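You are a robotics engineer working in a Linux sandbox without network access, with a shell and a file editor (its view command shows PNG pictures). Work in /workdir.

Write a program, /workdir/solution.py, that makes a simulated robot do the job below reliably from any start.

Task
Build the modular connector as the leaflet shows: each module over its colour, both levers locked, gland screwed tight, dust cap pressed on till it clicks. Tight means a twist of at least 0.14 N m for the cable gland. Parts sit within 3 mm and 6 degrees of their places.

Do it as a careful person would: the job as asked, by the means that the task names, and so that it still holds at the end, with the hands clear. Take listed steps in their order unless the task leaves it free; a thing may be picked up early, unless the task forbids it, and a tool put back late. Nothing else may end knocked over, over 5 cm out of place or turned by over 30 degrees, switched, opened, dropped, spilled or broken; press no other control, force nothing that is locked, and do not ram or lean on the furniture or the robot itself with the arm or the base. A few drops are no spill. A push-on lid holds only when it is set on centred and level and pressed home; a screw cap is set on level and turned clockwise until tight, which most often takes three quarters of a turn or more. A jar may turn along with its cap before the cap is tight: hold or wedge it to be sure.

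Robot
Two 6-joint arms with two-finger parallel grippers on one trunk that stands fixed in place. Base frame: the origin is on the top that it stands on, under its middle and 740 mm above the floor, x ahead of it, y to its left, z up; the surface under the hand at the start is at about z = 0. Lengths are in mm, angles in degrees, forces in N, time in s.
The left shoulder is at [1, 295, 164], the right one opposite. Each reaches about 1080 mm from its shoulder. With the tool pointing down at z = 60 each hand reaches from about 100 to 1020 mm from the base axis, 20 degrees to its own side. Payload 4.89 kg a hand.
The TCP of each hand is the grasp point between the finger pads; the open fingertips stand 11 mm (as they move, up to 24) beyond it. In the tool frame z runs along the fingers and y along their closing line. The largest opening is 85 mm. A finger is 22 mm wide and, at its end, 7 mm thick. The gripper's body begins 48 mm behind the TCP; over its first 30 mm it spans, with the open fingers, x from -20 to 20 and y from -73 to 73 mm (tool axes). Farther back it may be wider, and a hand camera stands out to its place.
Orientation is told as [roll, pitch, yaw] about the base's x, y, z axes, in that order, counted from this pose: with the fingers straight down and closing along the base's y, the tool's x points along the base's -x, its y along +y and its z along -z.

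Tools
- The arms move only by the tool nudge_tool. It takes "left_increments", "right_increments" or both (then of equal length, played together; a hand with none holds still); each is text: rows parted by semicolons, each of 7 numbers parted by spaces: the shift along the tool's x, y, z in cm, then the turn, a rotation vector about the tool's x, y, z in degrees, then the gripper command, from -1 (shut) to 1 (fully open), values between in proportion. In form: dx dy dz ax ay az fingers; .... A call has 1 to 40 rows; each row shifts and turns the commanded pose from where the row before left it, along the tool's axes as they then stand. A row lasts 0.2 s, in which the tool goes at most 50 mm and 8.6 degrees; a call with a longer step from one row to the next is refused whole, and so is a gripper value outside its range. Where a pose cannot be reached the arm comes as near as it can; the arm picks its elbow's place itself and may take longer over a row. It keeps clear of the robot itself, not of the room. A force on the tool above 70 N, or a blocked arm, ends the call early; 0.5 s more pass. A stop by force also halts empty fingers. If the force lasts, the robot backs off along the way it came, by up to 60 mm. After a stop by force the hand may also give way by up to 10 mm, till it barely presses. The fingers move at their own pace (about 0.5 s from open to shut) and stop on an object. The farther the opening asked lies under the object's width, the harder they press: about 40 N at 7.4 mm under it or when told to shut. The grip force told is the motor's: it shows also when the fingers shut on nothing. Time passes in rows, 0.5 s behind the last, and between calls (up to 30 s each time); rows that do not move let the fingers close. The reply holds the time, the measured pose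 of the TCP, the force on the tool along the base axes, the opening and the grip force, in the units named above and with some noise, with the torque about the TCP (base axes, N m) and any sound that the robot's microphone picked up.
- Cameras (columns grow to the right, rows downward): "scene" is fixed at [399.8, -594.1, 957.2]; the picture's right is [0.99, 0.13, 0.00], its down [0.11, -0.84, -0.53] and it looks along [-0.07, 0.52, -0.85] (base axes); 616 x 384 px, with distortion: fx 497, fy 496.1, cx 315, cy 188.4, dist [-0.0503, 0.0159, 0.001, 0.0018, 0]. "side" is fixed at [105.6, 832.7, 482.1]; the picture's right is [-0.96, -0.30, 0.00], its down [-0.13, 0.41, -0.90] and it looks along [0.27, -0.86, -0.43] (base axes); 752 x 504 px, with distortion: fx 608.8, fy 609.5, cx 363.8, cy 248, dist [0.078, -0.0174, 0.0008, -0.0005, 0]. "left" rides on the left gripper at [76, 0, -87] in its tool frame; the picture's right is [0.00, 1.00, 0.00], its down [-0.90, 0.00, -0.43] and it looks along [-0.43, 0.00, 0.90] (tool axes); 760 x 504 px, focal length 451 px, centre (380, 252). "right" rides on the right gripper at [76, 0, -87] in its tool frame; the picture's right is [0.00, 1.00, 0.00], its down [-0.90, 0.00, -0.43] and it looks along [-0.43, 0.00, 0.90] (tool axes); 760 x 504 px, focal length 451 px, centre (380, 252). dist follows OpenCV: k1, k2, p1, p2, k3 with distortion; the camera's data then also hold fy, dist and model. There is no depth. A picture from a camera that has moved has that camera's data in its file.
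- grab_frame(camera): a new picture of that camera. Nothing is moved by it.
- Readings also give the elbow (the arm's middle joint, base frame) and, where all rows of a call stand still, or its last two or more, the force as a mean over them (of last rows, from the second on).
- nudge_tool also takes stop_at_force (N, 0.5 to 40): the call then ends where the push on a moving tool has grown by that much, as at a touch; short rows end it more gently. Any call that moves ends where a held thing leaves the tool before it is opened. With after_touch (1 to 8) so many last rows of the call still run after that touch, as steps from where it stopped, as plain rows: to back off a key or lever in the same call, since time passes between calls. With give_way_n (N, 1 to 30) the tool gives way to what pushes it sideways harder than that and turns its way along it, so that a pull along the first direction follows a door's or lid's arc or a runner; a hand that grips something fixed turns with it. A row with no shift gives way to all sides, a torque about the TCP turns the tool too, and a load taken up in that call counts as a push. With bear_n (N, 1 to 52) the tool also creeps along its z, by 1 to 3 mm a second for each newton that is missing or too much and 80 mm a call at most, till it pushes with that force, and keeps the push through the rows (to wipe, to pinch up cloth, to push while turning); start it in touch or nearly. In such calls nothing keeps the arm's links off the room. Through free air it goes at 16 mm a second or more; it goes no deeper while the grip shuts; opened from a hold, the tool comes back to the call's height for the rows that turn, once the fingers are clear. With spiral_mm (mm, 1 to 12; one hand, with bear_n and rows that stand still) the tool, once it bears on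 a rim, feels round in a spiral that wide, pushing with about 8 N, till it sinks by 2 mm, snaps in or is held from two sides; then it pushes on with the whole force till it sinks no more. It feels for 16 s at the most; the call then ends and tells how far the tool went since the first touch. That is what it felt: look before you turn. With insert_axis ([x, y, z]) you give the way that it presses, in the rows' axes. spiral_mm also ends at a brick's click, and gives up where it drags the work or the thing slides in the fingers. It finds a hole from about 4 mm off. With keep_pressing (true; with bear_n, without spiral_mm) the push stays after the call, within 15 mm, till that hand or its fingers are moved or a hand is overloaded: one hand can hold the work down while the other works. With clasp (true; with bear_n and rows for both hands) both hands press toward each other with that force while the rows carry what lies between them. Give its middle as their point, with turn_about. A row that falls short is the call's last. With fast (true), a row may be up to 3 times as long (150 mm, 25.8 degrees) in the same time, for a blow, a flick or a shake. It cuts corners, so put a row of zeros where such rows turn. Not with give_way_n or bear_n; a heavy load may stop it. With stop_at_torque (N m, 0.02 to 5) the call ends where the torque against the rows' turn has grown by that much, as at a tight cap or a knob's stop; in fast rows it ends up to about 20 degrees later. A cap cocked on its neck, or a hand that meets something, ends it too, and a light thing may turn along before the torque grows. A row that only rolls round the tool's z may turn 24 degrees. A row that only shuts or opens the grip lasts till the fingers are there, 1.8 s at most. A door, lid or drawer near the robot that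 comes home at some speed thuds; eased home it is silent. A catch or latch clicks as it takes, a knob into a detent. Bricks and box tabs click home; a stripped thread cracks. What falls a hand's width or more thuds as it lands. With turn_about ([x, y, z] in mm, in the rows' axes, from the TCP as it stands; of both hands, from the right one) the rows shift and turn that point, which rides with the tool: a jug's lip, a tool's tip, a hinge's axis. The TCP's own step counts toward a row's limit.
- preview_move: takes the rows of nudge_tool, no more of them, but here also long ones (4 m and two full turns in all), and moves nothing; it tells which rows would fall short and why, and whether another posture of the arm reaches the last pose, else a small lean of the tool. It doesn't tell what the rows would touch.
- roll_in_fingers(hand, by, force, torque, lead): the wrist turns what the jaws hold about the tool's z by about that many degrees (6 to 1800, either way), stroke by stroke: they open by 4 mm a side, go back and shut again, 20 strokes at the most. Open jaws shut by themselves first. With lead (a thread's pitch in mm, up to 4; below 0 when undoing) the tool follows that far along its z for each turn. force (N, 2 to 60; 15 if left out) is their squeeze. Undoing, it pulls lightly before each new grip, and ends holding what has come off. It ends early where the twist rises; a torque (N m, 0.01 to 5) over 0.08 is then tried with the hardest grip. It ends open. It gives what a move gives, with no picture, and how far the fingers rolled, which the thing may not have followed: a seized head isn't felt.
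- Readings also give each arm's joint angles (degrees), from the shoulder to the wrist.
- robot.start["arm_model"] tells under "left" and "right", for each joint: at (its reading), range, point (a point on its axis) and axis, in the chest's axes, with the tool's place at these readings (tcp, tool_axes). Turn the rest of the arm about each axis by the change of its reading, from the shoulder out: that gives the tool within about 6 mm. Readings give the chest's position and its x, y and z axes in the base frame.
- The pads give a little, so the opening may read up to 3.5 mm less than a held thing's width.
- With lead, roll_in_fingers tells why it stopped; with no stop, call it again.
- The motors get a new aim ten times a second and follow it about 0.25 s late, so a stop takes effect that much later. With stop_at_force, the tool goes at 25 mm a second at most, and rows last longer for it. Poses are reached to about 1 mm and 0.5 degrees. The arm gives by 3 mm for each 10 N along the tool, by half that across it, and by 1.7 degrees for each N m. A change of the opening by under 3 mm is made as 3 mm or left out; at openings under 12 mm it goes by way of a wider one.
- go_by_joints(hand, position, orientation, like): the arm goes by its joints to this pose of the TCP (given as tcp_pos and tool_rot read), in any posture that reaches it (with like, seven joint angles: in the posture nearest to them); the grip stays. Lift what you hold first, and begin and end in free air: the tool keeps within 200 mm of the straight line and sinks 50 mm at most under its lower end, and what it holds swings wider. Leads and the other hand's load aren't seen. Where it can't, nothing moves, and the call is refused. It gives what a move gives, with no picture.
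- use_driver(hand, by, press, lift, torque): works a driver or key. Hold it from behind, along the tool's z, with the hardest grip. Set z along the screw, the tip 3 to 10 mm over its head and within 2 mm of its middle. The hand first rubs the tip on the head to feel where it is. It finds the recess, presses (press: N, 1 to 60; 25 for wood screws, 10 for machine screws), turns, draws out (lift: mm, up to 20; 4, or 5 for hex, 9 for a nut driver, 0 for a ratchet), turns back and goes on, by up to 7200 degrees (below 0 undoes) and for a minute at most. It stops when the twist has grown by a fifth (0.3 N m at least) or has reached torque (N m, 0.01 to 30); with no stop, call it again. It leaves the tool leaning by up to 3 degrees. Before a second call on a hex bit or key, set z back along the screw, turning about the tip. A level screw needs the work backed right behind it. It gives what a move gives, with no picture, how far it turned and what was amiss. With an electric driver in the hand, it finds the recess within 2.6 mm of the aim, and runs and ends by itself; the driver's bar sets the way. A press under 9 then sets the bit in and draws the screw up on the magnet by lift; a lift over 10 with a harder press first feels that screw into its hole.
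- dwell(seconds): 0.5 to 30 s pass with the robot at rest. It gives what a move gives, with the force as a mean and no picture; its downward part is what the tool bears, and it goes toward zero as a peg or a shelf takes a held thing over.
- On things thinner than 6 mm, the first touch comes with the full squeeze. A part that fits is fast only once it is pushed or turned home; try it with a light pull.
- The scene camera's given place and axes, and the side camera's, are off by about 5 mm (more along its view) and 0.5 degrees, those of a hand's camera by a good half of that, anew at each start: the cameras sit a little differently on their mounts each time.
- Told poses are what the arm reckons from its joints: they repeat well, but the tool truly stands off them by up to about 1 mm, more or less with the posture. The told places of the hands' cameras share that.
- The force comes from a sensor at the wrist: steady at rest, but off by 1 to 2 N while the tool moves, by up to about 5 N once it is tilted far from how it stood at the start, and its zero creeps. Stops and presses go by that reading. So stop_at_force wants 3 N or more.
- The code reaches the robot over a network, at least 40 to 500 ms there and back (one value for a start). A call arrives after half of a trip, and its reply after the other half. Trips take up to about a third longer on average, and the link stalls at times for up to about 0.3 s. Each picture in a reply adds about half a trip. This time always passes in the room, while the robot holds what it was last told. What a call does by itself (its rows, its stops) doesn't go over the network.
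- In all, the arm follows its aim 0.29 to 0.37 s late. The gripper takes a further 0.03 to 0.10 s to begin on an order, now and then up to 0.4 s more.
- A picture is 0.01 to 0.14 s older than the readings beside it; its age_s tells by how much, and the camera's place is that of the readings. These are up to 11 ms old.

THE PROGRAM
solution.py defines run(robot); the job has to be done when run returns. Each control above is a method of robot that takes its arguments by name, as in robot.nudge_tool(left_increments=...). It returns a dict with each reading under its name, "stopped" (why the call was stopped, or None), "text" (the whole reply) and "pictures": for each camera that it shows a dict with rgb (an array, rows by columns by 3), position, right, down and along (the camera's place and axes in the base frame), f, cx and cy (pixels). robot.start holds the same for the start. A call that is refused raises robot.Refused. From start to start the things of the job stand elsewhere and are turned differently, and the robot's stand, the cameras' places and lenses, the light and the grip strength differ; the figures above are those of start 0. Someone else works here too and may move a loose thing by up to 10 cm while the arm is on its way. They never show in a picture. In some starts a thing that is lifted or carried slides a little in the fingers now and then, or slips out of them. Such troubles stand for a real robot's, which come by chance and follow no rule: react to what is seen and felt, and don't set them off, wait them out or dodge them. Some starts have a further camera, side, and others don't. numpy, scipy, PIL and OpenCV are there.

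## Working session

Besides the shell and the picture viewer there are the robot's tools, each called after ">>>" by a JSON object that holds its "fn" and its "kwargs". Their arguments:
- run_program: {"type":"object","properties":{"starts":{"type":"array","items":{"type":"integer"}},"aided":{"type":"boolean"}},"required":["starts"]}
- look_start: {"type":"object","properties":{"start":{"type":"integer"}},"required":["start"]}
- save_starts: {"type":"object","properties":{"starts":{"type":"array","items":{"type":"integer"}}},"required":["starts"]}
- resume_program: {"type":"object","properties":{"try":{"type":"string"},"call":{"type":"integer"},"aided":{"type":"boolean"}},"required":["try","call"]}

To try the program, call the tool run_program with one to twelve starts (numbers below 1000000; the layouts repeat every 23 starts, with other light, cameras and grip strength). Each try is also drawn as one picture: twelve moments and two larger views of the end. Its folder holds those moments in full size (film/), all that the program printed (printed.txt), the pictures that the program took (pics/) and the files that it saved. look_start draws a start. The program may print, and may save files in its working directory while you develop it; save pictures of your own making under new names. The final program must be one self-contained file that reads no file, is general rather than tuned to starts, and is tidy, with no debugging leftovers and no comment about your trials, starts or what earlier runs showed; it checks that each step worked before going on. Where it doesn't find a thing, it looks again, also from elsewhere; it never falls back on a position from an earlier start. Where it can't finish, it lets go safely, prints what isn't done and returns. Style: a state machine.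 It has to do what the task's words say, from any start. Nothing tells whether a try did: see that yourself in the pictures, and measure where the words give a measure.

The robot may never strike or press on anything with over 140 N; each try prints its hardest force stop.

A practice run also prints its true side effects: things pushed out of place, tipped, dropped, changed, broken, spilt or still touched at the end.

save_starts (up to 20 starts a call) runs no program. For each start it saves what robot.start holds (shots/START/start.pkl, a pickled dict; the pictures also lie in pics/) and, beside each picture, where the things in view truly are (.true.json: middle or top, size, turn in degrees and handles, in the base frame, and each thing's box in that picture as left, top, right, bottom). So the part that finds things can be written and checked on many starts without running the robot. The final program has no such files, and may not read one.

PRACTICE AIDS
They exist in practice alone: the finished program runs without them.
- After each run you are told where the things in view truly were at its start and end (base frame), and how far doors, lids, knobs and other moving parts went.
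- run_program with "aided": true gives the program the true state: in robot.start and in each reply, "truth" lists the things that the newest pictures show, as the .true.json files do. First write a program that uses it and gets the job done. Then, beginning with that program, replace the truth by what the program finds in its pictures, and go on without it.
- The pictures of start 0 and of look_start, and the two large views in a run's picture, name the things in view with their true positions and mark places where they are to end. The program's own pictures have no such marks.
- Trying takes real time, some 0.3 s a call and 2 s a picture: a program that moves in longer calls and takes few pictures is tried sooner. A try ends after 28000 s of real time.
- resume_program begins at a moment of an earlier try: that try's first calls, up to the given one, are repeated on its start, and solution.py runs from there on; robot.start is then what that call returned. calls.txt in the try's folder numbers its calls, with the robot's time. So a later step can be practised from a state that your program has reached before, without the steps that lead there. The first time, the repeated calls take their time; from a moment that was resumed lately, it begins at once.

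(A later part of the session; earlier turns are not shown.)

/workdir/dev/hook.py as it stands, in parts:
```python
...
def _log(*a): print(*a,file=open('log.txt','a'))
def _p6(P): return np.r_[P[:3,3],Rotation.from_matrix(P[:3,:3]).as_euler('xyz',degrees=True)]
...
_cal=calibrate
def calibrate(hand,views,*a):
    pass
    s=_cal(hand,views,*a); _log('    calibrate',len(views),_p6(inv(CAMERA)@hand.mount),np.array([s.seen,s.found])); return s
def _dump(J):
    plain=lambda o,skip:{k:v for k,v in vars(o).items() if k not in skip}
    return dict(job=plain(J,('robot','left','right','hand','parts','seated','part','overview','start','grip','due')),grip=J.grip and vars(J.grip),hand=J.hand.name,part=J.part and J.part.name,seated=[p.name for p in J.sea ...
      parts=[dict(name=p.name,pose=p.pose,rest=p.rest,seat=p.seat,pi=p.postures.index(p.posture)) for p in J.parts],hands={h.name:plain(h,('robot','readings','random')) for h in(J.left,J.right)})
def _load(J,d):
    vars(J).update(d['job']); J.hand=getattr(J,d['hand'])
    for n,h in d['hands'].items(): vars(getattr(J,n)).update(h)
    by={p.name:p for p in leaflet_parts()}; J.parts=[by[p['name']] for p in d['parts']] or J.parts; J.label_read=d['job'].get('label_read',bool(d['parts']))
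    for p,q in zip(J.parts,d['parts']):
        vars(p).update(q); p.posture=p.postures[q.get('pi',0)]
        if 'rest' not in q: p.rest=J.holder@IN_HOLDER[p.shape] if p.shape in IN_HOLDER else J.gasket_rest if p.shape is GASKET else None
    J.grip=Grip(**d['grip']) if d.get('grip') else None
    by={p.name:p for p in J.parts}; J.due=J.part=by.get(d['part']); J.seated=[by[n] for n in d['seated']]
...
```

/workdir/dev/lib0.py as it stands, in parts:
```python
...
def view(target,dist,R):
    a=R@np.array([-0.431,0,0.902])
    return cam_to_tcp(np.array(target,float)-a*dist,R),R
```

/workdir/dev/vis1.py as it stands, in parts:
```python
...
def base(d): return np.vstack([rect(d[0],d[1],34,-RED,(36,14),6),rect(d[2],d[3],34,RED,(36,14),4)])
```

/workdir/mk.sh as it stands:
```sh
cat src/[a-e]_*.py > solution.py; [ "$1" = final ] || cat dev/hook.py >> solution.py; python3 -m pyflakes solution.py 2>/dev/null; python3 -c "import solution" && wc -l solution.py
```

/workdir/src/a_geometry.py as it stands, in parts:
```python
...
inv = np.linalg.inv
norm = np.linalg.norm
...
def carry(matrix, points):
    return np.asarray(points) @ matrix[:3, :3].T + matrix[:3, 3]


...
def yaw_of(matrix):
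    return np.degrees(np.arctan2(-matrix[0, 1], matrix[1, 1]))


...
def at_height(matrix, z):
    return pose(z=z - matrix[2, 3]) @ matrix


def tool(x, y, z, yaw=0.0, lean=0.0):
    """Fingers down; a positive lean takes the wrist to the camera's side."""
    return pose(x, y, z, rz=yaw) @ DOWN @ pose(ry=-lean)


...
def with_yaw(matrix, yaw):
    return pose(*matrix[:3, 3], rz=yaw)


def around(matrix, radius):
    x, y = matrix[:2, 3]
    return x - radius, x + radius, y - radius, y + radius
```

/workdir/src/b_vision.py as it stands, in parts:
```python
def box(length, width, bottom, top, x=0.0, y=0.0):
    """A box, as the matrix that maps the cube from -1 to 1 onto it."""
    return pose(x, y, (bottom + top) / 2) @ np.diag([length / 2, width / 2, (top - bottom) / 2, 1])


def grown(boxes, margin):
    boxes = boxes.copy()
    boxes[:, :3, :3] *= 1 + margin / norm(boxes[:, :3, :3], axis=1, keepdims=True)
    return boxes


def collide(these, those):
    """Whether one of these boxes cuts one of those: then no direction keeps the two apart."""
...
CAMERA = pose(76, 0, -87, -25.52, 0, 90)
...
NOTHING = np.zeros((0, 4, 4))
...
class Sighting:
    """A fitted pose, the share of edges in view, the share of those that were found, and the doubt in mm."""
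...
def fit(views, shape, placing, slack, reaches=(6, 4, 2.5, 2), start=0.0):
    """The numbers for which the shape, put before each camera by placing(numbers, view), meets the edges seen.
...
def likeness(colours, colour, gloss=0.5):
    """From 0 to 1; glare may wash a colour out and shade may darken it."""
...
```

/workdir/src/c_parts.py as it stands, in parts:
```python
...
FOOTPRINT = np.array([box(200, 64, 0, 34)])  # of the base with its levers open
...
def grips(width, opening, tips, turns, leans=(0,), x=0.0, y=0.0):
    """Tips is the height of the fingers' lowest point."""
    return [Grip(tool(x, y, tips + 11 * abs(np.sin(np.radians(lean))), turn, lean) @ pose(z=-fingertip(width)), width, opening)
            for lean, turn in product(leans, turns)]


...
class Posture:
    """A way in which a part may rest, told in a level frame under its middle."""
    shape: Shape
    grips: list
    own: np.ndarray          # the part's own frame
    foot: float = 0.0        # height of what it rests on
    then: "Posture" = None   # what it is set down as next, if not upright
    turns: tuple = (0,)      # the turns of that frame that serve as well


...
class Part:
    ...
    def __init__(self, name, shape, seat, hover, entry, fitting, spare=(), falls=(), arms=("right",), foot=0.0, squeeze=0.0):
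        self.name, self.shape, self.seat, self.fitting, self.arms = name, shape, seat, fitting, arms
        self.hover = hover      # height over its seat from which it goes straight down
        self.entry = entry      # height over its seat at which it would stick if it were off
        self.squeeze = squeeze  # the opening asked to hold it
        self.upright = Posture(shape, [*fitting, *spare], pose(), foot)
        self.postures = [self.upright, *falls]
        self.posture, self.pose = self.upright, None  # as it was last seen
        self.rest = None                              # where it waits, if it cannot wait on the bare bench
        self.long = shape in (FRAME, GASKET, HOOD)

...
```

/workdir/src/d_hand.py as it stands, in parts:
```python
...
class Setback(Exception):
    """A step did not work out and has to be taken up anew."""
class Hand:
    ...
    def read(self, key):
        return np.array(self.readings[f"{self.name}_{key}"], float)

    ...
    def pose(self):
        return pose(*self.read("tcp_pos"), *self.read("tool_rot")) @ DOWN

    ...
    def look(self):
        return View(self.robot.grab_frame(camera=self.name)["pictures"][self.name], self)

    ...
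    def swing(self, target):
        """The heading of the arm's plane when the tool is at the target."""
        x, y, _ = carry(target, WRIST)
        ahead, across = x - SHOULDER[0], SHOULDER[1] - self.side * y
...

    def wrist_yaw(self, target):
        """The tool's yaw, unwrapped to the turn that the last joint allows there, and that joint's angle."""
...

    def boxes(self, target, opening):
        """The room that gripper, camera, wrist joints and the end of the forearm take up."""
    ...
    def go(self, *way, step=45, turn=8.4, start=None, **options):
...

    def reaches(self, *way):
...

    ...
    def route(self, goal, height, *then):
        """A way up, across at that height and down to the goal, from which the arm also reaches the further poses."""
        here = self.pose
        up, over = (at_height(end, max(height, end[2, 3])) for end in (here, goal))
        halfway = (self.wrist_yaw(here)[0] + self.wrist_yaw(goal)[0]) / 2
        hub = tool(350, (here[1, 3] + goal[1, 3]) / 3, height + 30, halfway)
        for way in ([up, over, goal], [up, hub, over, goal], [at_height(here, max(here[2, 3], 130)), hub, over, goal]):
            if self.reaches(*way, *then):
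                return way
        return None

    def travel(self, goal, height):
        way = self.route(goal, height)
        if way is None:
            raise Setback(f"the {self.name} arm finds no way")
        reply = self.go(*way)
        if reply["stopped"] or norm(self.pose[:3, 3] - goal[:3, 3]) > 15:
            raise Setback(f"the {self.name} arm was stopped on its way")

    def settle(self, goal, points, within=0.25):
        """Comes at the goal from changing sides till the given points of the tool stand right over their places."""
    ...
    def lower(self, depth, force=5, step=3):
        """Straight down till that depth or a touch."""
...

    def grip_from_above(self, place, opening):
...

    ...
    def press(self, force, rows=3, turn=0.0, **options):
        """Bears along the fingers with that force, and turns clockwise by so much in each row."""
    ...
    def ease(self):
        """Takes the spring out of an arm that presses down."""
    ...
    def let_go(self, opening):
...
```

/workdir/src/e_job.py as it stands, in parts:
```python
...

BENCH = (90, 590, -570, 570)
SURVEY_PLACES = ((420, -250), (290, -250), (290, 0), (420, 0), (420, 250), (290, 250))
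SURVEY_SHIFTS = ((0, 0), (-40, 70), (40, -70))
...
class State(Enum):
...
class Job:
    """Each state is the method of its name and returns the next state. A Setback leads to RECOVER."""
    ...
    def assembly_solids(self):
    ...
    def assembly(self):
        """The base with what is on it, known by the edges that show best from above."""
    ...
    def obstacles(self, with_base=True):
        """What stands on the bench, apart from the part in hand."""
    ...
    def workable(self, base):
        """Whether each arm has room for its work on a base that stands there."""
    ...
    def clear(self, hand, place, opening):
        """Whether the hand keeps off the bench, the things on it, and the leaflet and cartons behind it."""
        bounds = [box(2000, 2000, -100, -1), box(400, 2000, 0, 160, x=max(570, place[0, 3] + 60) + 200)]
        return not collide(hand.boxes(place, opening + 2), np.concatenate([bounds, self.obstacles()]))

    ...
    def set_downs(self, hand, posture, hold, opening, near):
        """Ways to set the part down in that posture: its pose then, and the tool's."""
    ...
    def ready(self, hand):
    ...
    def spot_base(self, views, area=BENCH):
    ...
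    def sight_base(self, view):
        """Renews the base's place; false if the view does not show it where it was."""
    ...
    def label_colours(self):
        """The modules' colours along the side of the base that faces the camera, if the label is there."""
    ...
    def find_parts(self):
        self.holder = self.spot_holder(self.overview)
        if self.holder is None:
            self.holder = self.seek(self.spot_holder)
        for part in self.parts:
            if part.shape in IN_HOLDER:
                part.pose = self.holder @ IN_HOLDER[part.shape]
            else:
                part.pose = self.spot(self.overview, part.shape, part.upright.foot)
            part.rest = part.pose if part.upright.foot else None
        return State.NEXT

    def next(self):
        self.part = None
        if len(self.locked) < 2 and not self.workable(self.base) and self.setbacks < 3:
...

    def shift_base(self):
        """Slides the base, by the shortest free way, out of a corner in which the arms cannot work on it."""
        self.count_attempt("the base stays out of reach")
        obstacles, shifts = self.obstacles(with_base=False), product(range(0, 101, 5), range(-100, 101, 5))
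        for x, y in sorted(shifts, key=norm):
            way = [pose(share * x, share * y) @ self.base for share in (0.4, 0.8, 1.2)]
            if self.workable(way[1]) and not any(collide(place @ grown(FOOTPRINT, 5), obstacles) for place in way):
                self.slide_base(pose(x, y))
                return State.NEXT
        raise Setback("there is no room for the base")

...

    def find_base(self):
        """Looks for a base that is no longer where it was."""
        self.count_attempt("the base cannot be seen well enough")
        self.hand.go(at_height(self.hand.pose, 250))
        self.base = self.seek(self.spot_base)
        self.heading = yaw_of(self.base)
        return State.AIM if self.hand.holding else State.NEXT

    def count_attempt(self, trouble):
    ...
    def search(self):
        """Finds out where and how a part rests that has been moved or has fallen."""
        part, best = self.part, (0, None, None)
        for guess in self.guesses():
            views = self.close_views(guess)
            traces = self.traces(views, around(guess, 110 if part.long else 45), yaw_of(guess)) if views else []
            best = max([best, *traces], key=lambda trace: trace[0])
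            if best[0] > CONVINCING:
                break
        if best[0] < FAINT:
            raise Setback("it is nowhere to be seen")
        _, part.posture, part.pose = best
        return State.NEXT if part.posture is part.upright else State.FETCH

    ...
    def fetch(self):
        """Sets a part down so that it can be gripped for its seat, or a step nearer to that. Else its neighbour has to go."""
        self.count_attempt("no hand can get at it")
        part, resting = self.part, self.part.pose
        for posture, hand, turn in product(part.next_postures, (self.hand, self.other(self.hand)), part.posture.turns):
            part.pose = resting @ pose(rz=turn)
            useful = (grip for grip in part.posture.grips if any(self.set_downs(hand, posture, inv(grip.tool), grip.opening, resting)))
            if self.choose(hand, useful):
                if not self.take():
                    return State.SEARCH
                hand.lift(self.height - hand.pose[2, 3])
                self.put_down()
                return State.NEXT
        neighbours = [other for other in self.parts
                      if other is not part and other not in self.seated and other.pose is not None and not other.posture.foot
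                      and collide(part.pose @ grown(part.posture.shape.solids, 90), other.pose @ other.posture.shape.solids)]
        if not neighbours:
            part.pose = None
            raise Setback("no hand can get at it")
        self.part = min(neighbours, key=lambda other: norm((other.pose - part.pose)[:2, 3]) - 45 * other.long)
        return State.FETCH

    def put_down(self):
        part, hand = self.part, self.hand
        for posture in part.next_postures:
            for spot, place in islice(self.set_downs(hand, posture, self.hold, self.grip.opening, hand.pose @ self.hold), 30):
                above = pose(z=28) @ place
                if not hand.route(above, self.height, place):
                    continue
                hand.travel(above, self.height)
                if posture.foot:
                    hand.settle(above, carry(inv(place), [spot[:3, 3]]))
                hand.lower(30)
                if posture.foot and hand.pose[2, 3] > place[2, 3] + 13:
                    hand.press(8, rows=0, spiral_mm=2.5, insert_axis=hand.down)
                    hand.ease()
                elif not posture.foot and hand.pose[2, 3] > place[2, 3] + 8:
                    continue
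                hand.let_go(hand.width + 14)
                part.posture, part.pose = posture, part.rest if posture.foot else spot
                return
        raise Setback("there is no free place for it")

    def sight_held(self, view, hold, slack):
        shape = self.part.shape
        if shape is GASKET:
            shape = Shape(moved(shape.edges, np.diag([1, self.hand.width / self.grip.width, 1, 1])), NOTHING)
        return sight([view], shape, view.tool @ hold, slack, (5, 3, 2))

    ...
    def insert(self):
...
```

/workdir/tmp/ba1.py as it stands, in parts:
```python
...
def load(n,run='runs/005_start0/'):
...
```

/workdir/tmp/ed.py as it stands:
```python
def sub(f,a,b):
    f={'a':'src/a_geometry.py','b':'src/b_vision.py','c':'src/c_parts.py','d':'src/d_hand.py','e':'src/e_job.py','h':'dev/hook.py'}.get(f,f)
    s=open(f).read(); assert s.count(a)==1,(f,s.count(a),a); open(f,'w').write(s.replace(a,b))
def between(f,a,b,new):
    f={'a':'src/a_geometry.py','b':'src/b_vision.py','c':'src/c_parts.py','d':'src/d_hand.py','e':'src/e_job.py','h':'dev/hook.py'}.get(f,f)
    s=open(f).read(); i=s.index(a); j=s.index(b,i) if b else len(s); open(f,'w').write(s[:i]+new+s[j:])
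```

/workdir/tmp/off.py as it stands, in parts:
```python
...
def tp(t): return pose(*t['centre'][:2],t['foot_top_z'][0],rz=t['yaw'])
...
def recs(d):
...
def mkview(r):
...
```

```bash
cd /workdir && cat > tmp/p1.py <<'E'
exec(open('tmp/ed.py').read())
between('b','def calibrate(','def likeness(','''def calibrate(mount, places, shape, guess):
    """The camera's true place on the hand. Places tells, for several views of one thing, where each by itself puts it."""
    slack = np.array([10, 10, 10, 4, 4, 5, 0.3, 0.3, 0.3])

    def placing(numbers, view):
        return inv(view.tool @ mount @ pose(*numbers[3:])) @ guess @ pose(*numbers[:2], rz=numbers[2])

    def disagreement(numbers):
        ends = [carry(view.camera @ placing(numbers, view) - place, shape.face[[0, -1]])[:, :2] for view, place in places.items()]
        return np.r_[np.ravel(ends), numbers / slack * [1, 1, 1, 1, 1, 10, 1, 1, 1]]

    rough = least_squares(disagreement, np.zeros(9), loss="cauchy", f_scale=2).x
    numbers, *quality = fit(list(places), shape, placing, slack, (10, 6, 4, 2.5, 2), rough)
    return mount @ pose(*numbers[3:]), Sighting(guess @ pose(*numbers[:2], rz=numbers[2]), *quality)


''')
between('e','    def learn_camera(','    def label_colours(','''    def calibrations(self, hand, views):
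        """Fits of the camera's place to these views, begun with the camera nearer to the bench or farther from it."""
        for depth in (0, 6, -6):
            hand.mount = CAMERA @ pose(z=depth)
            places = {view: self.spot_base([view], around(self.base, 100)) for view in views}
            places = {view: place for view, place in places.items() if place is not None}
            if len(places) > 2:
                yield calibrate(hand.mount, places, self.assembly(), self.base)
        hand.mount = CAMERA

    def learn_camera(self, hand):
        """Views of the assembly from all sides tell how the camera really sits on the hand."""
        views, turn = [], 180 * (hand is self.right)
        for x, y, z, yaw in ((0, 0, 135, turn), (0, 60, 160, turn), (0, 0, 200, 90), (0, 0, 135, 90),
                             (0, 0, 135, turn - 180), (0, 0, 135, -90)):
            vantage = self.base @ tool(x, y, z, yaw)
            if hand.route(vantage, self.height):
                hand.travel(vantage, self.height)
                views.append(hand.look())
        fits = [(mount, sighting) for mount, sighting in self.calibrations(hand, views) if sighting.found > 0.7]
        if not fits:
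            raise Setback("the views of the base do not agree")
        hand.mount, sighting = max(fits, key=lambda fitted: fitted[1].found)
        hand.calibrated = True
        self.base, self.heading = sighting.pose, yaw_of(sighting.pose)

''')
between('h','def calibrate(hand,views','def _dump','''def calibrate(m,views,*a):
    m,s=_cal(m,views,*a); _log('    calibrate',len(views),_p6(inv(CAMERA)@m),np.array([s.seen,s.found])); return m,s
''')
E
python3 tmp/p1.py && cat > tmp/t8.py <<'E'
exec(open('/workdir/tmp/off.py').read())
for f in sorted(glob.glob('/workdir/src/[de]_*.py')): exec(open(f).read())
for d in sorted(glob.glob('/workdir/runs/046_start89')+glob.glob('/workdir/runs/043_start7[127]')):
  R=recs(d); J=Job(type('R',(),dict(start={})))
  rs=[r for r in R.values() if r['hand']=='right' and np.allclose(r['mount'],CAMERA) and abs(r['tool'][2,2]+1)<.01]
  for k in range(min(3,len(rs)//6)):
    V=[mkview(r) for r in rs[6*k:6*k+6]]; h=V[0].hand
    for v in V: v.hand=h
    h.mount=CAMERA; h.calibrated=False
    T=tp(V[0].truth['base housing']); J.base=rs[6*k]['base']; J.heading=-47; t0=time.time()
    print(d[-2:],[(round(s.found,2),round(norm((s.pose-T)[:2,3]),1),(inv(CAMERA)@m)[2,3].round(1)) for m,s in J.calibrations(h,V)],time.time()-t0)
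E
python3 tmp/t8.py | sed 's/np.float64//g'
```

```text
71 [((0.91), (0.2), (4.2)), ((0.91), (0.2), (4.2)), ((0.91), (0.2), (4.2))] 8.082576990127563
72 [((0.94), (0.3), (-2.4)), ((0.94), (0.3), (-2.4)), ((0.94), (0.3), (-2.5))] 9.953260898590088
72 [((0.96), (0.2), (-2.7)), ((0.96), (0.2), (-2.7)), ((0.96), (0.2), (-2.7))] 8.796261548995972
72 [((0.95), (0.3), (-2.0)), ((0.96), (0.3), (-2.0)), ((0.96), (0.3), (-2.0))] 8.837649822235107
77 [((0.89), (0.6), (-3.0)), ((0.95), (0.5), (-3.0)), ((0.89), (0.6), (-3.0))] 12.313114881515503
89 [((0.55), (2.5), (2.6)), ((0.93), (0.4), (7.8)), ((0.75), (0.5), (3.1))] 10.294299364089966
89 [((0.5), (4.4), (5.6)), ((0.95), (0.3), (7.7))] 9.751657962799072
89 [((0.94), (0.1), (8.0)), ((0.94), (0.1), (8.0)), ((0.53), (8.4), (-15.9))] 11.244125843048096
```

```bash
cd /workdir && awk '/STATE fetch:white module call 1021/{p=1} p' runs/046_start91/log.txt | cut -c1-330 | head -22
```

```text
STATE fetch:white module call 1021 t 1357.3
     . 1035 1374.5 l [348.7,229.9,263.1] [0.4,0.3,-19.6] [-0.6,0.4,-0.5] T 0.0 w 84.8 0.0   
     . 1036 1377.7 r [349.9,-230.1,260.3] [0.0,0.2,19.8] [1.0,1.1,-0.1] T 0.04 w 51.5 0.1   
     . 1037 1380.9 l [226.8,107.1,619.6] [0.0,-0.2,-39.7] [0.2,0.8,-0.8] T 0.02 w 84.8 0.0   
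     . 1051 1390.9 r [350.8,-229.9,260.3] [-0.1,-0.3,20.3] [0.8,1.2,0.0] T 0.03 w 51.5 0.0   
     . 1052 1394.0 l [349.6,229.8,260.2] [0.1,-0.2,-19.8] [0.3,0.6,0.8] T 0.02 w 84.8 0.1   
     . 1053 1397.1 r [227.7,-106.6,619.6] [-0.3,-0.1,39.8] [1.1,0.7,-0.2] T 0.02 w 51.5 0.1   
     . 1095 1416.6 l [157.7,-328.9,145.5] [0.3,45.4,15.9] [0.8,0.7,1.2] T 0.1 w 47.5 0.0   
     . 1096 1418.1 l [160.8,-328.9,61.1] [-0.2,45.0,15.9] [0.9,0.8,1.1] T 0.08 w 47.5 0.2   
     . 1097 1419.4 l [160.1,-328.7,61.4] [-0.4,44.9,15.8] [1.0,0.9,1.1] T 0.1 w 47.5 0.0   
     . 1098 1421.8 l [160.2,-329.6,24.7] [-0.3,45.0,15.7] [0.7,0.8,1.0] T 0.09 w 47.5 0.1 {'stop_at_force': 8}  
     . 1099 1423.5 l [160.3,-329.6,24.9] [-0.4,45.0,15.7] [0.9,0.4,1.4] T 0.05 w 35.2 42.6   
     . 1100 1425.5 l [160.1,-329.4,149.0] [-0.2,44.8,16.0] [0.9,1.0,0.3] T 0.11 w 34.8 41.9   
     . 1105 1433.9 l [436.4,-216.9,53.8] [0.1,44.9,-103.9] [-1.1,0.0,0.1] T -0.09 w 34.8 42.0   
     . 1106 1436.0 l [436.3,-217.0,41.2] [0.0,45.0,-103.9] [-0.6,-0.1,1.4] T -0.03 w 34.8 41.6 {'stop_at_force': 5} STOP stopped in row 7 (left hand): the force on the tool changed by as much as w 
     . 1109 1439.4 l [429.2,-211.4,52.5] [-0.2,44.9,-134.1] [-0.8,-1.0,0.0] T 0.03 w 34.8 42.6   
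     . 1110 1441.5 l [429.0,-211.6,40.9] [-0.2,44.9,-134.1] [-1.3,-1.7,-0.3] T 0.02 w 34.8 41.8 {'stop_at_force': 5} STOP stopped in row 7 (left hand): the force on the tool changed by as much as w 
     . 1113 1444.3 l [428.3,-191.5,53.2] [0.4,45.1,-133.7] [-1.1,-0.3,-0.4] T -0.03 w 34.8 42.3   
     . 1114 1446.3 l [428.3,-191.5,40.9] [0.3,45.1,-133.8] [-1.7,-1.2,1.2] T -0.02 w 34.8 41.8 {'stop_at_force': 5} STOP stopped in row 6 (left hand): the force on the tool changed by as much as w 
     . 1123 1450.8 l [449.1,-231.7,52.6] [0.0,45.2,-133.7] [-1.2,-0.2,-1.2] T -0.04 w 34.8 42.1   
     . 1124 1452.9 l [449.2,-231.9,40.9] [0.0,45.1,-133.7] [-1.2,-0.6,0.7] T -0.03 w 34.8 42.4 {'stop_at_force': 5} STOP stopped in row 7 (left hand): the force on the tool changed by as much as w 
     . 1127 1456.2 l [444.6,-224.3,52.9] [-0.2,45.1,-163.9] [0.2,-0.6,-1.4] T 0.08 w 34.8 42.5   
```

```bash
cd /workdir && cat > tmp/t9.py <<'E'
import sys,pickle,glob,os
sys.path.insert(0,'/workdir'); os.chdir('/tmp')
src=''.join(open(f).read() for f in sorted(glob.glob('/workdir/src/[a-e]_*.py')))+open('/workdir/dev/hook.py').read()
exec(src)
def state(run,call,name):
    f=open(glob.glob(f'/workdir/runs/{run}')[0]+'/s.pkl','rb')
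    while True:
        n,nm,d=pickle.load(f)
        if n==call and nm==name: break
    J=Job(type('R',(),dict(start={}))); _load(J,d); return J
if __name__=='__main__':
  for run,call in(('046_start88',511),('046_start89',567),('046_start90',444),('046_start90',194)):
    J=state(run,call,'fetch'); P=J.part; print(run,P.name,'part',_p6(P.pose)[[0,1,5]],'base',_p6(J.base)[[0,1,5]],'holder',_p6(J.holder)[[0,1,5]],'in base',(inv(J.base)@P.pose)[:2,3],'in holder',(inv(J.holder)@P.pose)[:2,3])
    obs=J.obstacles()
    for g in P.posture.grips:
        b=J.right.boxes(P.pose@g.tool,g.opening+2)
        hit=sorted({j for i in range(len(b)) for j in range(len(obs)) if collide(b[i:i+1],obs[j:j+1])})
        print(hit,end=' ')
    print()
E
python3 tmp/t9.py
```

```text
046_start88 guide bush part [314.1  -79.29 155.69] base [239.32 -60.24 -59.91] holder [374.6  -79.04 -90.03] in base [53.97 55.16] in holder [  0.27 -60.51]
[2, 3] [2, 3] [2, 3] [2, 3] [2, 3] [2] [2, 3] [0, 2, 5, 6] [2, 3] [2, 3] [2, 3] [2, 3] [2] [2, 3] [0, 2, 5, 6] 
046_start89 guide pin part [324.51 -22.81  69.48] base [290.29 -68.14 -74.3 ] holder [375.44 -79.82 -89.79] in base [-34.38  45.21] in holder [-57.2  -50.72]
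[2, 3] [2, 3] [2, 3] [2, 3] [2, 3] [2, 3] [2, 3] [2, 3] [2, 3] [2, 3] [2, 3] [2, 3] [2, 3] [2, 3] [2, 3] 
046_start90 guide pin part [ 334.97  -76.61 -153.95] base [282.09 -77.4  -76.3 ] holder [374.8  -79.52 -89.58] in base [11.76 51.56] in holder [ -3.2  -39.81]
[2, 3] [2, 3] [2, 3] [4] [4] [0, 4] [2, 3] [0, 4] [2, 3] [0, 1, 2, 3] [0, 1, 2, 3] [0, 1, 2, 3] [0, 1, 2, 3] [0, 1, 2, 3, 4] [0, 1, 2, 3] 
046_start90 module frame part [ 232.99   49.28 -133.21] base [282.16 -76.87 -76.34] holder [374.8  -79.52 -89.58] in base [-134.19  -17.99] in holder [-129.83 -140.87]
[2] [2] [2] [2] [2] [2] [2] [2] 
```

```bash
cd /workdir && cat > tmp/p2.py <<'E'
exec(open('tmp/ed.py').read())
# route: a way out of a stretched posture
between('d','        halfway = (self','    def travel(','''        halfway = (self.wrist_yaw(here)[0] + self.wrist_yaw(goal)[0]) / 2
        hub = tool(350, (here[1, 3] + goal[1, 3]) / 3, height + 30, halfway)
        drawn_in = pose(rz=self.swing(here)) @ pose(-80, 0, 80) @ pose(rz=-self.swing(here)) @ here
        for way in ([up, over], [up, hub, over], [at_height(here, max(here[2, 3], 130)), hub, over], [drawn_in, hub, over]):
            if self.reaches(*way, goal, *then):
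                return [*way, goal]
        return None

''')
between('e','    def put_down(','    def sight_held(','''    def put_down(self):
        """Where it touches down too early, the place is changed twice at most; after that the part itself must hang low."""
        part, hand, early_touches = self.part, self.hand, 0
        for posture in part.next_postures:
            for spot, place in islice(self.set_downs(hand, posture, self.hold, self.grip.opening, hand.pose @ self.hold), 30):
                above, away = pose(z=28) @ place, place @ pose(z=-45)
                if not hand.route(above, self.height, place, away, pose(z=60) @ away):
                    continue
                hand.travel(above, self.height)
                if posture.foot:
                    hand.settle(above, carry(inv(place), [spot[:3, 3]]))
                hand.lower(30)
                if posture.foot and hand.pose[2, 3] > place[2, 3] + 13:
                    hand.press(8, rows=0, spiral_mm=2.5, insert_axis=hand.down)
                    hand.ease()
                elif not posture.foot and hand.pose[2, 3] > place[2, 3] + 8 and early_touches < 2:
                    early_touches += 1
                    continue
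                hand.let_go(hand.width + 14)
                part.posture, part.pose = posture, part.rest if posture.foot else spot
                return
        raise Setback("there is no free place for it")

''')
between('e','    def shift_base(','    def find_base(','''    def room_for_grip(self):
        return NOTHING if self.part is None else self.part.pose @ grown(self.part.posture.shape.solids, 48)

    def base_shift(self):
        """The shortest free slide after which the arms can work on the base and get at the part that is to be fetched."""
        obstacles, room = self.obstacles(with_base=False), self.room_for_grip()
        for x, y in sorted(product(range(-100, 101, 5), repeat=2), key=norm):
            way = np.array([pose(share * x, share * y) @ self.base for share in (0.4, 0.85, 1.1)])
            if self.workable(way[1]) and not collide(way[1] @ FOOTPRINT, room) and not collide(way @ grown(FOOTPRINT, 3), obstacles):
                return pose(x, y)
        return None

    def shift_base(self):
        self.count_attempt("the base stays in the way")
        shift = self.base_shift()
        if shift is None:
            raise Setback("there is no room for the base")
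        hand = self.left if self.base[1, 3] < 0 else self.right
        self.ready(hand)
        self.part = None
        obstacles = self.obstacles(with_base=False)
        for grip in (grip for x in (0, -30, 30) for grip in grips(50, 66, max(14, self.top - 60), (0, 180), x=x)):
            place = self.base @ grip.tool
            if not collide(hand.boxes(place, grip.opening), obstacles) and hand.route(place, self.height, shift @ place):
                self.slide_base(grip, shift)
                return State.NEXT
        raise Setback("no hand can get at the base")

    def slide_base(self, grip, shift):
        hand = self.hand
        hand.opening = grip.opening
        hand.travel(pose(z=110) @ self.base @ grip.tool, self.height)
        if not self.sight_base(hand.look()):
            raise Setback("the base is not where it was")
        hand.grip_from_above(self.base @ grip.tool, 0)
        hand.go(shift @ hand.pose, step=5, stop_at_force=15)
        self.base = at_height(hand.pose @ inv(grip.tool), 0)
        self.base = with_yaw(self.base, yaw_of(self.base))
        hand.let_go(grip.opening)

''')
sub('e','''                return State.NEXT
        neighbours =''','''                return State.NEXT
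        if collide(self.base @ FOOTPRINT, self.room_for_grip()) and self.base_shift() is not None:
            return State.SHIFT_BASE
        neighbours =''')
sub('e','Else its neighbour has to go."""','Else the base or a neighbour has to make room."""')
sub('e','''        _, part.posture, part.pose = best
''','''        _, posture, place = best
        if posture is part.posture is part.upright and part.pose is not None and norm((place - part.pose)[:2, 3]) < 5:
            posture = part.askew
        part.posture, part.pose = posture, place
''')
sub('c','''        self.postures = [self.upright, *falls]
''','''        self.askew = copy(self.upright)               # where it was expected, yet unlike its shape from near by
        self.postures = [self.upright, *falls]
''')
sub('h',"pi=p.postures.index(p.posture))","pi=(p.postures+[p.askew]).index(p.posture))")
sub('h',"p.posture=p.postures[q.get('pi',0)]","p.posture=(p.postures+[p.askew])[q.get('pi',0)]")
E
python3 tmp/p2.py && sh mk.sh && cat > tmp/t10.py <<'E'
__name__='x'; exec(open('/workdir/tmp/t9.py').read())
import time
for run,call in(('046_start88',511),('046_start89',567),('046_start90',444),('046_start90',194)):
    J=state(run,call,'fetch'); P=J.part; t0=time.time(); s=J.base_shift(); print(run,collide(J.base@FOOTPRINT,J.room_for_grip()),None if s is None else s[:2,3],time.time()-t0)
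    if s is None: continue
    J.base=s@J.base; print([J.clear(J.right,P.pose@g.tool,g.opening) for g in P.posture.grips])
print(collide(FOOTPRINT,NOTHING))
E
python3 tmp/t10.py; cat tmp/res.py
```

```text
1683 solution.py
# usage: res.py RUN pattern [nth] [extra.py] : builds solution.py to resume RUN at the entry of a state
import sys,glob,pickle,base64,os,re
d=glob.glob(f'/workdir/runs/*{sys.argv[1]}*')[-1]; f=open(d+'/s.pkl','rb'); S=[]
try:
    while 1: S.append(pickle.load(f))
except EOFError: pass
S=[s for s in S if re.search(sys.argv[2],f"{s[1]}:{s[2]['part']}")]; s=S[int(sys.argv[3]) if len(sys.argv)>3 else 0]
os.system('cd /workdir; sh mk.sh >/dev/null')
open('/workdir/solution.py','a').write(f"_RESUME={base64.b64encode(pickle.dumps(s))!r}\n"+(open(sys.argv[4]).read() if len(sys.argv)>4 else ''))
print(d.split('/')[-1],'call',s[0],s[1],s[2]['part'])Traceback (most recent call last):
  File "/workdir/tmp/t10.py", line 1, in <module>
    __name__='x'; exec(open('/workdir/tmp/t9.py').read())
                  ~~~~^^^^^^^^^^^^^^^^^^^^^^^^^^^^^^^^^^^
  File "<string>", line 4, in <module>
  File "<string>", line 516, in <module>
    return _process_class(cls, init, repr, eq, order, unsafe_hash,
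                          frozen, match_args, kw_only, slots,
                          weakref_slot)
    and _is_type(type, cls, dataclasses, dataclasses.KW_ONLY,
        ~~~~~~~~^^^^^^^^^^^^^^^^^^^^^^^^^^^^^^^^^^^^^^^^^^^^^
                 _is_kw_only))):
                 ^^^^^^^^^^^^
    ns = sys.modules.get(cls.__module__).__dict__
         ^^^^^^^^^^^^^^^^^^^^^^^^^^^^^^^^^^^^^^^^
AttributeError: 'NoneType' object has no attribute '__dict__'. Did you mean: '__dir__'?
```

```bash
cd /workdir && python3 - <<'E'
exec(open('tmp/ed.py').read())
sub('c','''    then: "Posture" = None   #''','''    then: object = None      #''')
sub('c',"# what it is set down as next, if not upright","# the posture in which it is set down next, if not upright")
E
python3 tmp/t10.py
```

```text
046_start88 True None 0.37027788162231445
046_start89 True [-85.   0.] 0.21976399421691895
[True, True, True, True, True, True, True, True, True, True, True, True, True, True, True]
046_start90 True [-70. -10.] 0.14824509620666504
[True, True, True, False, False, False, True, False, True, False, False, False, False, False, False]
046_start90 True [ 15. -65.] 0.16905760765075684
[True, True, True, True, True, True, True, True]
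False
```

```bash
cd /workdir && python3 - <<'E'
exec(open('tmp/ed.py').read())
between('e','    def room_for_grip(','    def shift_base(','''    def base_shift(self):
        """The shortest free slide after which the arms can work on the base, and it no longer bars the way to the part."""
        obstacles, rooms = self.obstacles(with_base=False), [NOTHING]
        if self.part is not None:
            rooms = [self.hand.boxes(self.part.pose @ grip.tool, grip.opening + 2) for grip in self.part.posture.grips]
            rooms = [room for room in rooms if not collide(room, obstacles)]
        solids = grown(np.concatenate([FOOTPRINT, self.assembly_solids()]), 4)
        for x, y in sorted(product(range(-100, 101, 10), repeat=2), key=norm):
            way = np.array([pose(share * x, share * y) @ self.base for share in (0.4, 0.8, 1.1)])
            if self.workable(way[1]) and any(not collide(way[1] @ solids, room) for room in rooms):
                if x == y == 0:
                    return None
                if not collide(way @ FOOTPRINT, obstacles):
                    return pose(x, y)
        return None

''')
sub('e',"        if collide(self.base @ FOOTPRINT, self.room_for_grip()) and self.base_shift() is not None:","        if self.base_shift() is not None:")
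E
sed -i 's/collide(J.base@FOOTPRINT,J.room_for_grip()),//' tmp/t10.py; python3 tmp/t10.py;  python3 tmp/res.py 046_start88 'fetch:guide bush' 0
```

```text
046_start88 [-10. -10.] 0.03338336944580078
[False, False, False, True, True, True, False, False, False, True, True, False, True, False, False]
046_start89 [-30.   0.] 0.09415435791015625
[True, True, True, True, True, False, True, False, True, True, True, False, True, False, True]
046_start90 [-30.   0.] 0.04922318458557129
[True, True, True, False, False, False, True, False, False, False, False, False, False, False, False]
046_start90 [  0. -10.] 0.016921043395996094
[True, True, True, False, False, True, False, True]
False
046_start88 call 483 fetch guide bush
```

```bash
cd /workdir && (echo "_CYCLE=('bush',);_SEED=1"; cat dev/x6.py) > tmp/e.py && python3 tmp/res.py 046_start88 'fetch:guide bush' 0 tmp/e.py; grep -n "STATE search:hood" runs/046_start90/log.txt | head -3
```

```text
046_start88 call 483 fetch guide bush
1188:STATE search:hood call 1481 t 2152.2
1255:STATE search:hood call 1593 t 2285.3
1272:STATE search:hood call 1611 t 2309.8
```

>>> {"fn": "resume_program", "kwargs": {"try": "046_start88", "call": 483, "aided": true}}

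```text
start 88: the program ran to its end; ended at 768 s after 122 calls; force stops 0; side effects: none; picture: runs/047_start88/film.png
truly, at the start (base frame, mm): base housing middle [239.0, -61.0, 17.0], turned -60.0 degrees; module frame middle [230.0, 244.0, 13.0], turned -82.0 degrees; guide pin middle [375.0, -60.0, 29.0], turned -90.0 degrees; guide bush middle [375.0, -100.0, 25.0], turned -90.0 degrees; power module middle [455.0, -131.0, 18.0], turned -67.0 degrees; pin module middle [329.0, -181.0, 18.0], turned -69.0 degrees; air module middle [434.0, -271.0, 18.0], turned -125.0 degrees; signal module middle [242.0, -197.0, 18.0], turned -73.0 degrees; control module middle [450.0, -205.0, 18.0], turned -115.0 degrees; earth module middle [271.0, -299.0, 18.0], turned -109.0 degrees; profile gasket middle [249.0, 87.0, 11.0], turned -10.0 degrees; connector hood middle [394.0, 244.0, 29.0], turned -62.0 degrees; cable gland middle [216.0, 378.0, 23.0], turned -73.0 degrees; dust cap middle [383.0, 70.0, 7.0], turned -61.0 degrees; leaflet middle [650.0, -2.0, 133.0], turned -85.0 degrees; parts carton middle [695.0, -420.0, 75.0], turned -92.0 degrees
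truly, at the end (base frame, mm): base housing middle [228.0, -71.0, 17.0], turned -60.0 degrees; module frame middle [461.0, 319.0, 13.0], turned -63.0 degrees; guide pin middle [375.0, -60.0, 29.0], turned 172.0 degrees; guide bush middle [374.0, -100.0, 25.0], turned -163.0 degrees; power module middle [455.0, -131.0, 18.0], turned -67.0 degrees; pin module middle [329.0, -180.0, 18.0], turned -69.0 degrees; air module middle [434.0, -271.0, 18.0], turned -125.0 degrees; signal module middle [242.0, -197.0, 18.0], turned -73.0 degrees; control module middle [450.0, -205.0, 18.0], turned -115.0 degrees; earth module middle [271.0, -299.0, 18.0], turned -109.0 degrees; profile gasket middle [249.0, 87.0, 11.0], turned -10.0 degrees; connector hood middle [394.0, 244.0, 29.0], turned -62.0 degrees; cable gland middle [216.0, 378.0, 23.0], turned -73.0 degrees; dust cap middle [383.0, 70.0, 7.0], turned -61.0 degrees; right locking lever middle [271.0, -145.0, 16.0], turned to -0.0 degrees (shut 0.0, open 52.0); left locking lever middle [186.0, 3.0, 16.0], turned to -0.0 degrees (shut 0.0, open 52.0)
truly, parts that move: right locking lever turns from 0 (shut) to 52 (open) degrees: -0 at the start, -0 to -0 on the way, -0 at the end; left locking lever turns from 0 (shut) to 52 (open) degrees: -0 at the start, -0 to -0 on the way, -0 at the end
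The connector is built.
```

```bash
cd /workdir && (echo "_CYCLE=('hood',);_SEED=1"; cat dev/x6.py) > tmp/e.py && python3 tmp/res.py 046_start90 'search:hood' 0 tmp/e.py
```

```text
046_start90 call 1481 search hood
```

>>> {"fn": "resume_program", "kwargs": {"try": "046_start90", "call": 1481, "aided": true}}

```text
start 90: the program ran to its end; ended at 2407 s after 195 calls; force stops 1, the hardest at 70 N; side effects: none; picture: runs/048_start90/film.png
truly, at the start (base frame, mm): base housing middle [282.0, -77.0, 17.0], turned -77.0 degrees; module frame middle [247.0, 300.0, 13.0], turned -94.0 degrees; guide pin middle [375.0, -60.0, 29.0], turned -90.0 degrees; guide bush middle [375.0, -100.0, 25.0], turned -90.0 degrees; power module middle [462.0, -92.0, 18.0], turned -90.0 degrees; pin module middle [184.0, -133.0, 18.0], turned -62.0 degrees; air module middle [436.0, -294.0, 18.0], turned -70.0 degrees; signal module middle [437.0, -181.0, 18.0], turned -99.0 degrees; control module middle [338.0, -311.0, 18.0], turned -54.0 degrees; earth module middle [363.0, -181.0, 18.0], turned -118.0 degrees; profile gasket middle [392.0, 114.0, 11.0], turned 36.0 degrees; connector hood middle [420.0, 272.0, 29.0], turned -76.0 degrees; cable gland middle [309.0, 263.0, 23.0], turned -95.0 degrees; dust cap middle [281.0, 116.0, 7.0], turned -60.0 degrees; leaflet middle [653.0, -8.0, 133.0], turned -90.0 degrees; parts carton middle [695.0, -420.0, 75.0], turned -92.0 degrees
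truly, at the end (base frame, mm): base housing middle [283.0, -77.0, 17.0], turned -77.0 degrees; module frame middle [236.0, 48.0, 13.0], turned -137.0 degrees; guide pin middle [341.0, -95.0, 6.0], turned 145.0 degrees; guide bush middle [320.0, -95.0, 6.0], turned -168.0 degrees; power module middle [358.0, -246.0, 8.0], turned -123.0 degrees; pin module middle [161.0, -138.0, 18.0], turned -122.0 degrees; air module middle [436.0, -294.0, 18.0], turned -70.0 degrees; signal module middle [441.0, -180.0, 18.0], turned 39.0 degrees; control module middle [338.0, -311.0, 18.0], turned -54.0 degrees; earth module middle [160.0, -41.0, 18.0], turned 93.0 degrees; profile gasket middle [397.0, 101.0, 11.0], turned 31.0 degrees; connector hood middle [440.0, 261.0, 29.0], turned -174.0 degrees; cable gland middle [309.0, 263.0, 23.0], turned -95.0 degrees; dust cap middle [442.0, 42.0, 7.0], turned -28.0 degrees; right locking lever middle [302.0, -160.0, 16.0], turned to -0.0 degrees (shut 0.0, open 52.0); left locking lever middle [263.0, 6.0, 16.0], turned to -0.0 degrees (shut 0.0, open 52.0)
truly, parts that move: right locking lever turns from 0 (shut) to 52 (open) degrees: -0 at the start, -0 to -0 on the way, -0 at the end; left locking lever turns from 0 (shut) to 52 (open) degrees: -0 at the start, -0 to -0 on the way, -0 at the end
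The connector is built.
```

```bash
cd /workdir; python3 tmp/lg.py 048_start90 'STATE' 'END' | cut -c1-170 | head -50
```

```text
STATE search:hood call 1481 t 0
 traces [(0.64, 0, [393, 167, -84]), (0.47, 0, [393, 167, -84]), (0.36, 0, [394, 169, -83])]
 traces [(0.58, 0, [393, 167, -84]), (0.42, 0, [393, 167, -84]), (0.32, 0, [393, 164, -84])]
 sight_part #10 d [-2.14 -0.21 0 0 0 -0.07] at [392.68 169.09 0 -84.18] [1. 0.48 0.15]
 sight_part #11 d [-0.22 -0.63 0 0 0 -0.64] at [392.03 169.25 0 -84.82] [1. 0.31 0.12]
STATE search:hood call 1523 t 2206.9
 traces [(0.52, 0, [393, 167, -84]), (0.42, 0, [393, 167, -84]), (0.34, 0, [394, 164, -84])]
 traces [(0.58, 0, [393, 167, -84]), (0.44, 0, [393, 167, -84]), (0.39, 0, [393, 168, -84])]
 traces [(0.5, 0, [393, 167, -84]), (0.37, 0, [393, 167, -84]), (0.31, 0, [394, 164, -84])]
 traces [(0.56, 0, [394, 169, -84]), (0.41, 0, [394, 165, -84]), (0.32, 0, [393, 174, -84])]
 traces [(0.53, 0, [393, 167, -84]), (0.42, 0, [393, 167, -84]), (0.33, 0, [393, 164, -84])]
 traces [(0.42, 0, [392, 167, -85]), (0.41, 0, [394, 168, -83]), (0.4, 0, [394, 168, -83])]
 traces [(0.5, 0, [393, 167, -84]), (0.43, 0, [393, 168, -84]), (0.28, 0, [394, 164, -84])]
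STATE fetch:hood call 1643 t 2350.6
 . 1648 2362.8 r [393.3,167.4,86.6] [0,-0.1,95.9] [-0.3,-0.6,-0.5] T -0.02 w 68.4 0 
 . 1649 2365.3 r [392.8,167.6,50.4] [0,-0.1,95.9] [0.1,-0.3,0.2] T 0 w 68.4 0.2 {f: 8} 
 . 1654 2373.9 r [440.8,260.6,78.1] [-0.2,-0.2,6.2] [0.2,-0.8,-3.7] T -0.01 w 50 40.3 
 . 1655 2376.9 r [440.7,261,50.3] [-0.1,-0.5,6.2] [0.2,-0.4,-0.4] T 0.01 w 50 40 {f: 5} 
 sight_part #42 d [-3.55 -0.57 0 0 0 0.01] at [443.48 260.93 0 -174.09] [1. 0.97 0.08]
 sight_part #43 d [-0.64 -0.14 0 0 0 0.08] at [444.1 261.14 0 -174.] [1. 0.97 0.05]
 . 1664 2386.8 r [444.3,261.1,85.9] [-0.2,0,6.2] [0.4,-0.4,-0.4] T -0.01 w 68.4 0.1 
 . 1665 2389.2 r [443.8,261.1,51] [-0.1,-0.1,6.2] [0.1,0.1,0.2] T 0 w 68.4 0 {f: 8} 
 sight_held #44 d [-0.28 -0.21 0.21 -0.18 -0.04 -0.06] at [444.39 261.08 0.21 -173.86] [0.73 0.81 0.3]
RESULT hood OK calls 1668
 . 1671 2396.3 r [439.7,261,79.1] [-0.2,-0.1,6.2] [0,-0.2,-3.6] T 0.01 w 50 39.7 
 . 1672 2399.6 r [439.8,261.2,51.2] [-0.2,-0.1,6.2] [-0.4,-0.1,-2.7] T 0.01 w 50 40.7 {f: 5} STOP row 10 
STATE finish:hood call 1674 t 2402.7
```

```bash
cd /workdir; for r in 89 90; do grep -B4 -A1 "SETBACK.*was stopped on" runs/046_start$r/log.txt | cut -c1-420; echo; done
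```

```text
     . 914 855.3 r [327.6,-44.6,105.4] [0.1,20.1,-90.2] [-0.6,-0.6,1.5] T -0.04 w 85.1 0.0   
   pic 213 call 915 truth [327.0, -30.0, 9.0] -101.0 tilt 101 in tool [-19.4  -0.8  95.5]
    traces [(0.5, 1, [328.0, -30.0, 1.0]), (0.35, 1, [328.0, -28.0, 174.0]), (0.28, 1, [345.0, -30.0, 178.0])]
     . 918 859.6 r [596.8,-282.3,136.3] [-2.0,19.4,-1.7] [-1.4,0.3,1.1] T 0.01 w 85.1 0.1  STOP stopped in row 14 (right hand): the force on the tool passed its limit at 7 
SETBACK search:guide bush Setback('the right arm was stopped on its way')
STATE recover:guide bush call 918 t 859.6

     . 550 768.4 r [290.4,250.4,269.9] [0.1,20.0,0.1] [-0.2,0.7,-0.2] T 0.03 w 85.3 0.0   
   pic 120 call 551 truth [320.0, -95.0, 6.0] -168.0 tilt 90 in tool [-117.5 -345.9  237.5]
    traces [(0.3, 2, [584.0, -278.0, -76.0])]
     . 554 776.8 r [596.6,-281.1,135.1] [-2.4,19.1,-2.3] [0.3,0.9,-0.1] T 0.04 w 85.3 0.5  STOP stopped in row 17 (right hand): the force on the tool passed its limit at 7 
SETBACK search:guide bush Setback('the right arm was stopped on its way')
STATE recover:guide bush call 554 t 776.8
```

```bash
cd /workdir && python3 - <<'E'
import json,glob,collections
D=collections.defaultdict(list)
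for s in range(23):
    seen={}
    for f in glob.glob(f'shots/{s}/pics/*.true.json'):
        j=json.load(open(f)); j=j if isinstance(j,list) else j.get('things',j)
        for t in j: seen[t['name']]=t
    for n,t in seen.items():
        if 'module' in n or n.split()[-1] in('pin','bush','gasket','hood','gland','cap','lever','housing'): continue
        D[n].append((t.get('centre'),t.get('size'),t.get('yaw')))
for n,v in D.items(): print(n,len(v)); [print('  ',x) for x in v[:8]]
E
ls start0/pics
```

```text
leaflet 22
   ([641.0, -18.0, 133.0], [420.0, 193.0, 265.0], -103.0)
   ([633.0, 17.0, 133.0], [420.0, 193.0, 265.0], -76.0)
   ([631.0, 10.0, 133.0], [420.0, 193.0, 265.0], -98.0)
   ([636.0, 7.0, 133.0], [420.0, 193.0, 265.0], -86.0)
   ([650.0, -29.0, 133.0], [420.0, 193.0, 265.0], -106.0)
   ([643.0, -50.0, 133.0], [420.0, 193.0, 265.0], -89.0)
   ([664.0, -23.0, 133.0], [420.0, 193.0, 265.0], -94.0)
   ([618.0, -25.0, 133.0], [420.0, 193.0, 265.0], -90.0)
parts carton 22
   ([695.0, -420.0, 75.0], [280.0, 200.0, 150.0], -92.0)
   ([695.0, -420.0, 75.0], [280.0, 200.0, 150.0], -92.0)
   ([695.0, -420.0, 75.0], [280.0, 200.0, 150.0], -92.0)
   ([695.0, -420.0, 75.0], [280.0, 200.0, 150.0], -92.0)
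   ([695.0, -420.0, 75.0], [280.0, 200.0, 150.0], -92.0)
   ([695.0, -420.0, 75.0], [280.0, 200.0, 150.0], -92.0)
   ([695.0, -420.0, 75.0], [280.0, 200.0, 150.0], -92.0)
   ([695.0, -420.0, 75.0], [280.0, 200.0, 150.0], -92.0)
gasket rest 1
   ([365.0, 104.0, 4.0], [164.0, 24.0, 8.0], 11.0)
000_left.json
000_left.png
000_right.json
000_right.png
000_scene.json
000_scene.png
000_side.json
000_side.png
```

View /workdir/start0/pics/000_scene.png

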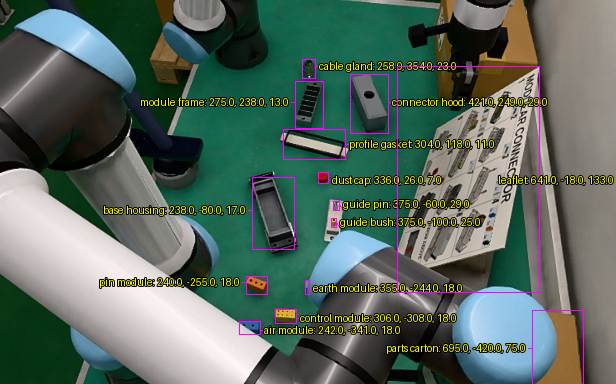

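```bash
cd /workdir && python3 - <<'E'
exec(open('tmp/ed.py').read())
sub('e','''        bounds = [box(2000, 2000, -100, -1), box(400, 2000, 0, 160, x=max(570, place[0, 3] + 60) + 200)]
        return not collide(hand.boxes(place, opening + 2), np.concatenate([bounds, self.obstacles()]))''','''        return not collide(hand.boxes(place, opening + 2), np.concatenate([OFF_LIMITS, self.obstacles()]))''')
sub('e','''BENCH = (90, 590, -570, 570)
''','''BENCH = (90, 575, -570, 570)
OFF_LIMITS = np.array([box(2000, 2000, -100, -1), box(400, 2000, 0, 160, x=785)])
''')
E
sh mk.sh; rm -rf bak/src_048; cp -r src bak/src_048; cat tmp/sm.py
```

```text
1687 solution.py
# usage: sm.py runprefix : base moves, slides, jams and setbacks
exec(open('/workdir/tmp/off.py').read()); import re
for d in sorted(glob.glob(f'/workdir/runs/{sys.argv[1]}*')):
    R=recs(d); out=[]; last=None
    for n,r in R.items():
        t=[t for t in r['truth'] or [] if t['name']=='base housing']
        if t:
            b=np.r_[t[0]['centre'][:2],t[0]['yaw']]
            if last is not None and abs(b-last).max()>1.5: out.append(f"#{n} {r['tag'][:14]} base{(b-last).astype(int).tolist()}".replace(', ',','))
            if last is None or abs(b-last).max()>1.5: last=b
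    L=open(d+'/log.txt').read().splitlines(); st=[l.split(' call')[0][6:] for l in L if l.startswith('STATE')]
    from collections import Counter
    out+=[f'{k} x{c}' for k,c in Counter(st).items() if c>1 and k.startswith(('insert','grasp')) or k.startswith('fetch')]
    h={}
    for n,r in R.items():
        if r['tag'].startswith('grasp') and r['hold'] is not None: h[r['part']]=r['hold'][2,3]
        elif r['tag'].startswith('verify') and r['hold'][2,3]-h[r['part']]>1.5: out.append(f"slide {r['part']} {r['hold'][2,3]-h[r['part']]:.1f}")
    out+=[l[8:90] for l in L if l.startswith('SETBACK')]
    print(d.split('/')[-1],'; '.join(out))
```

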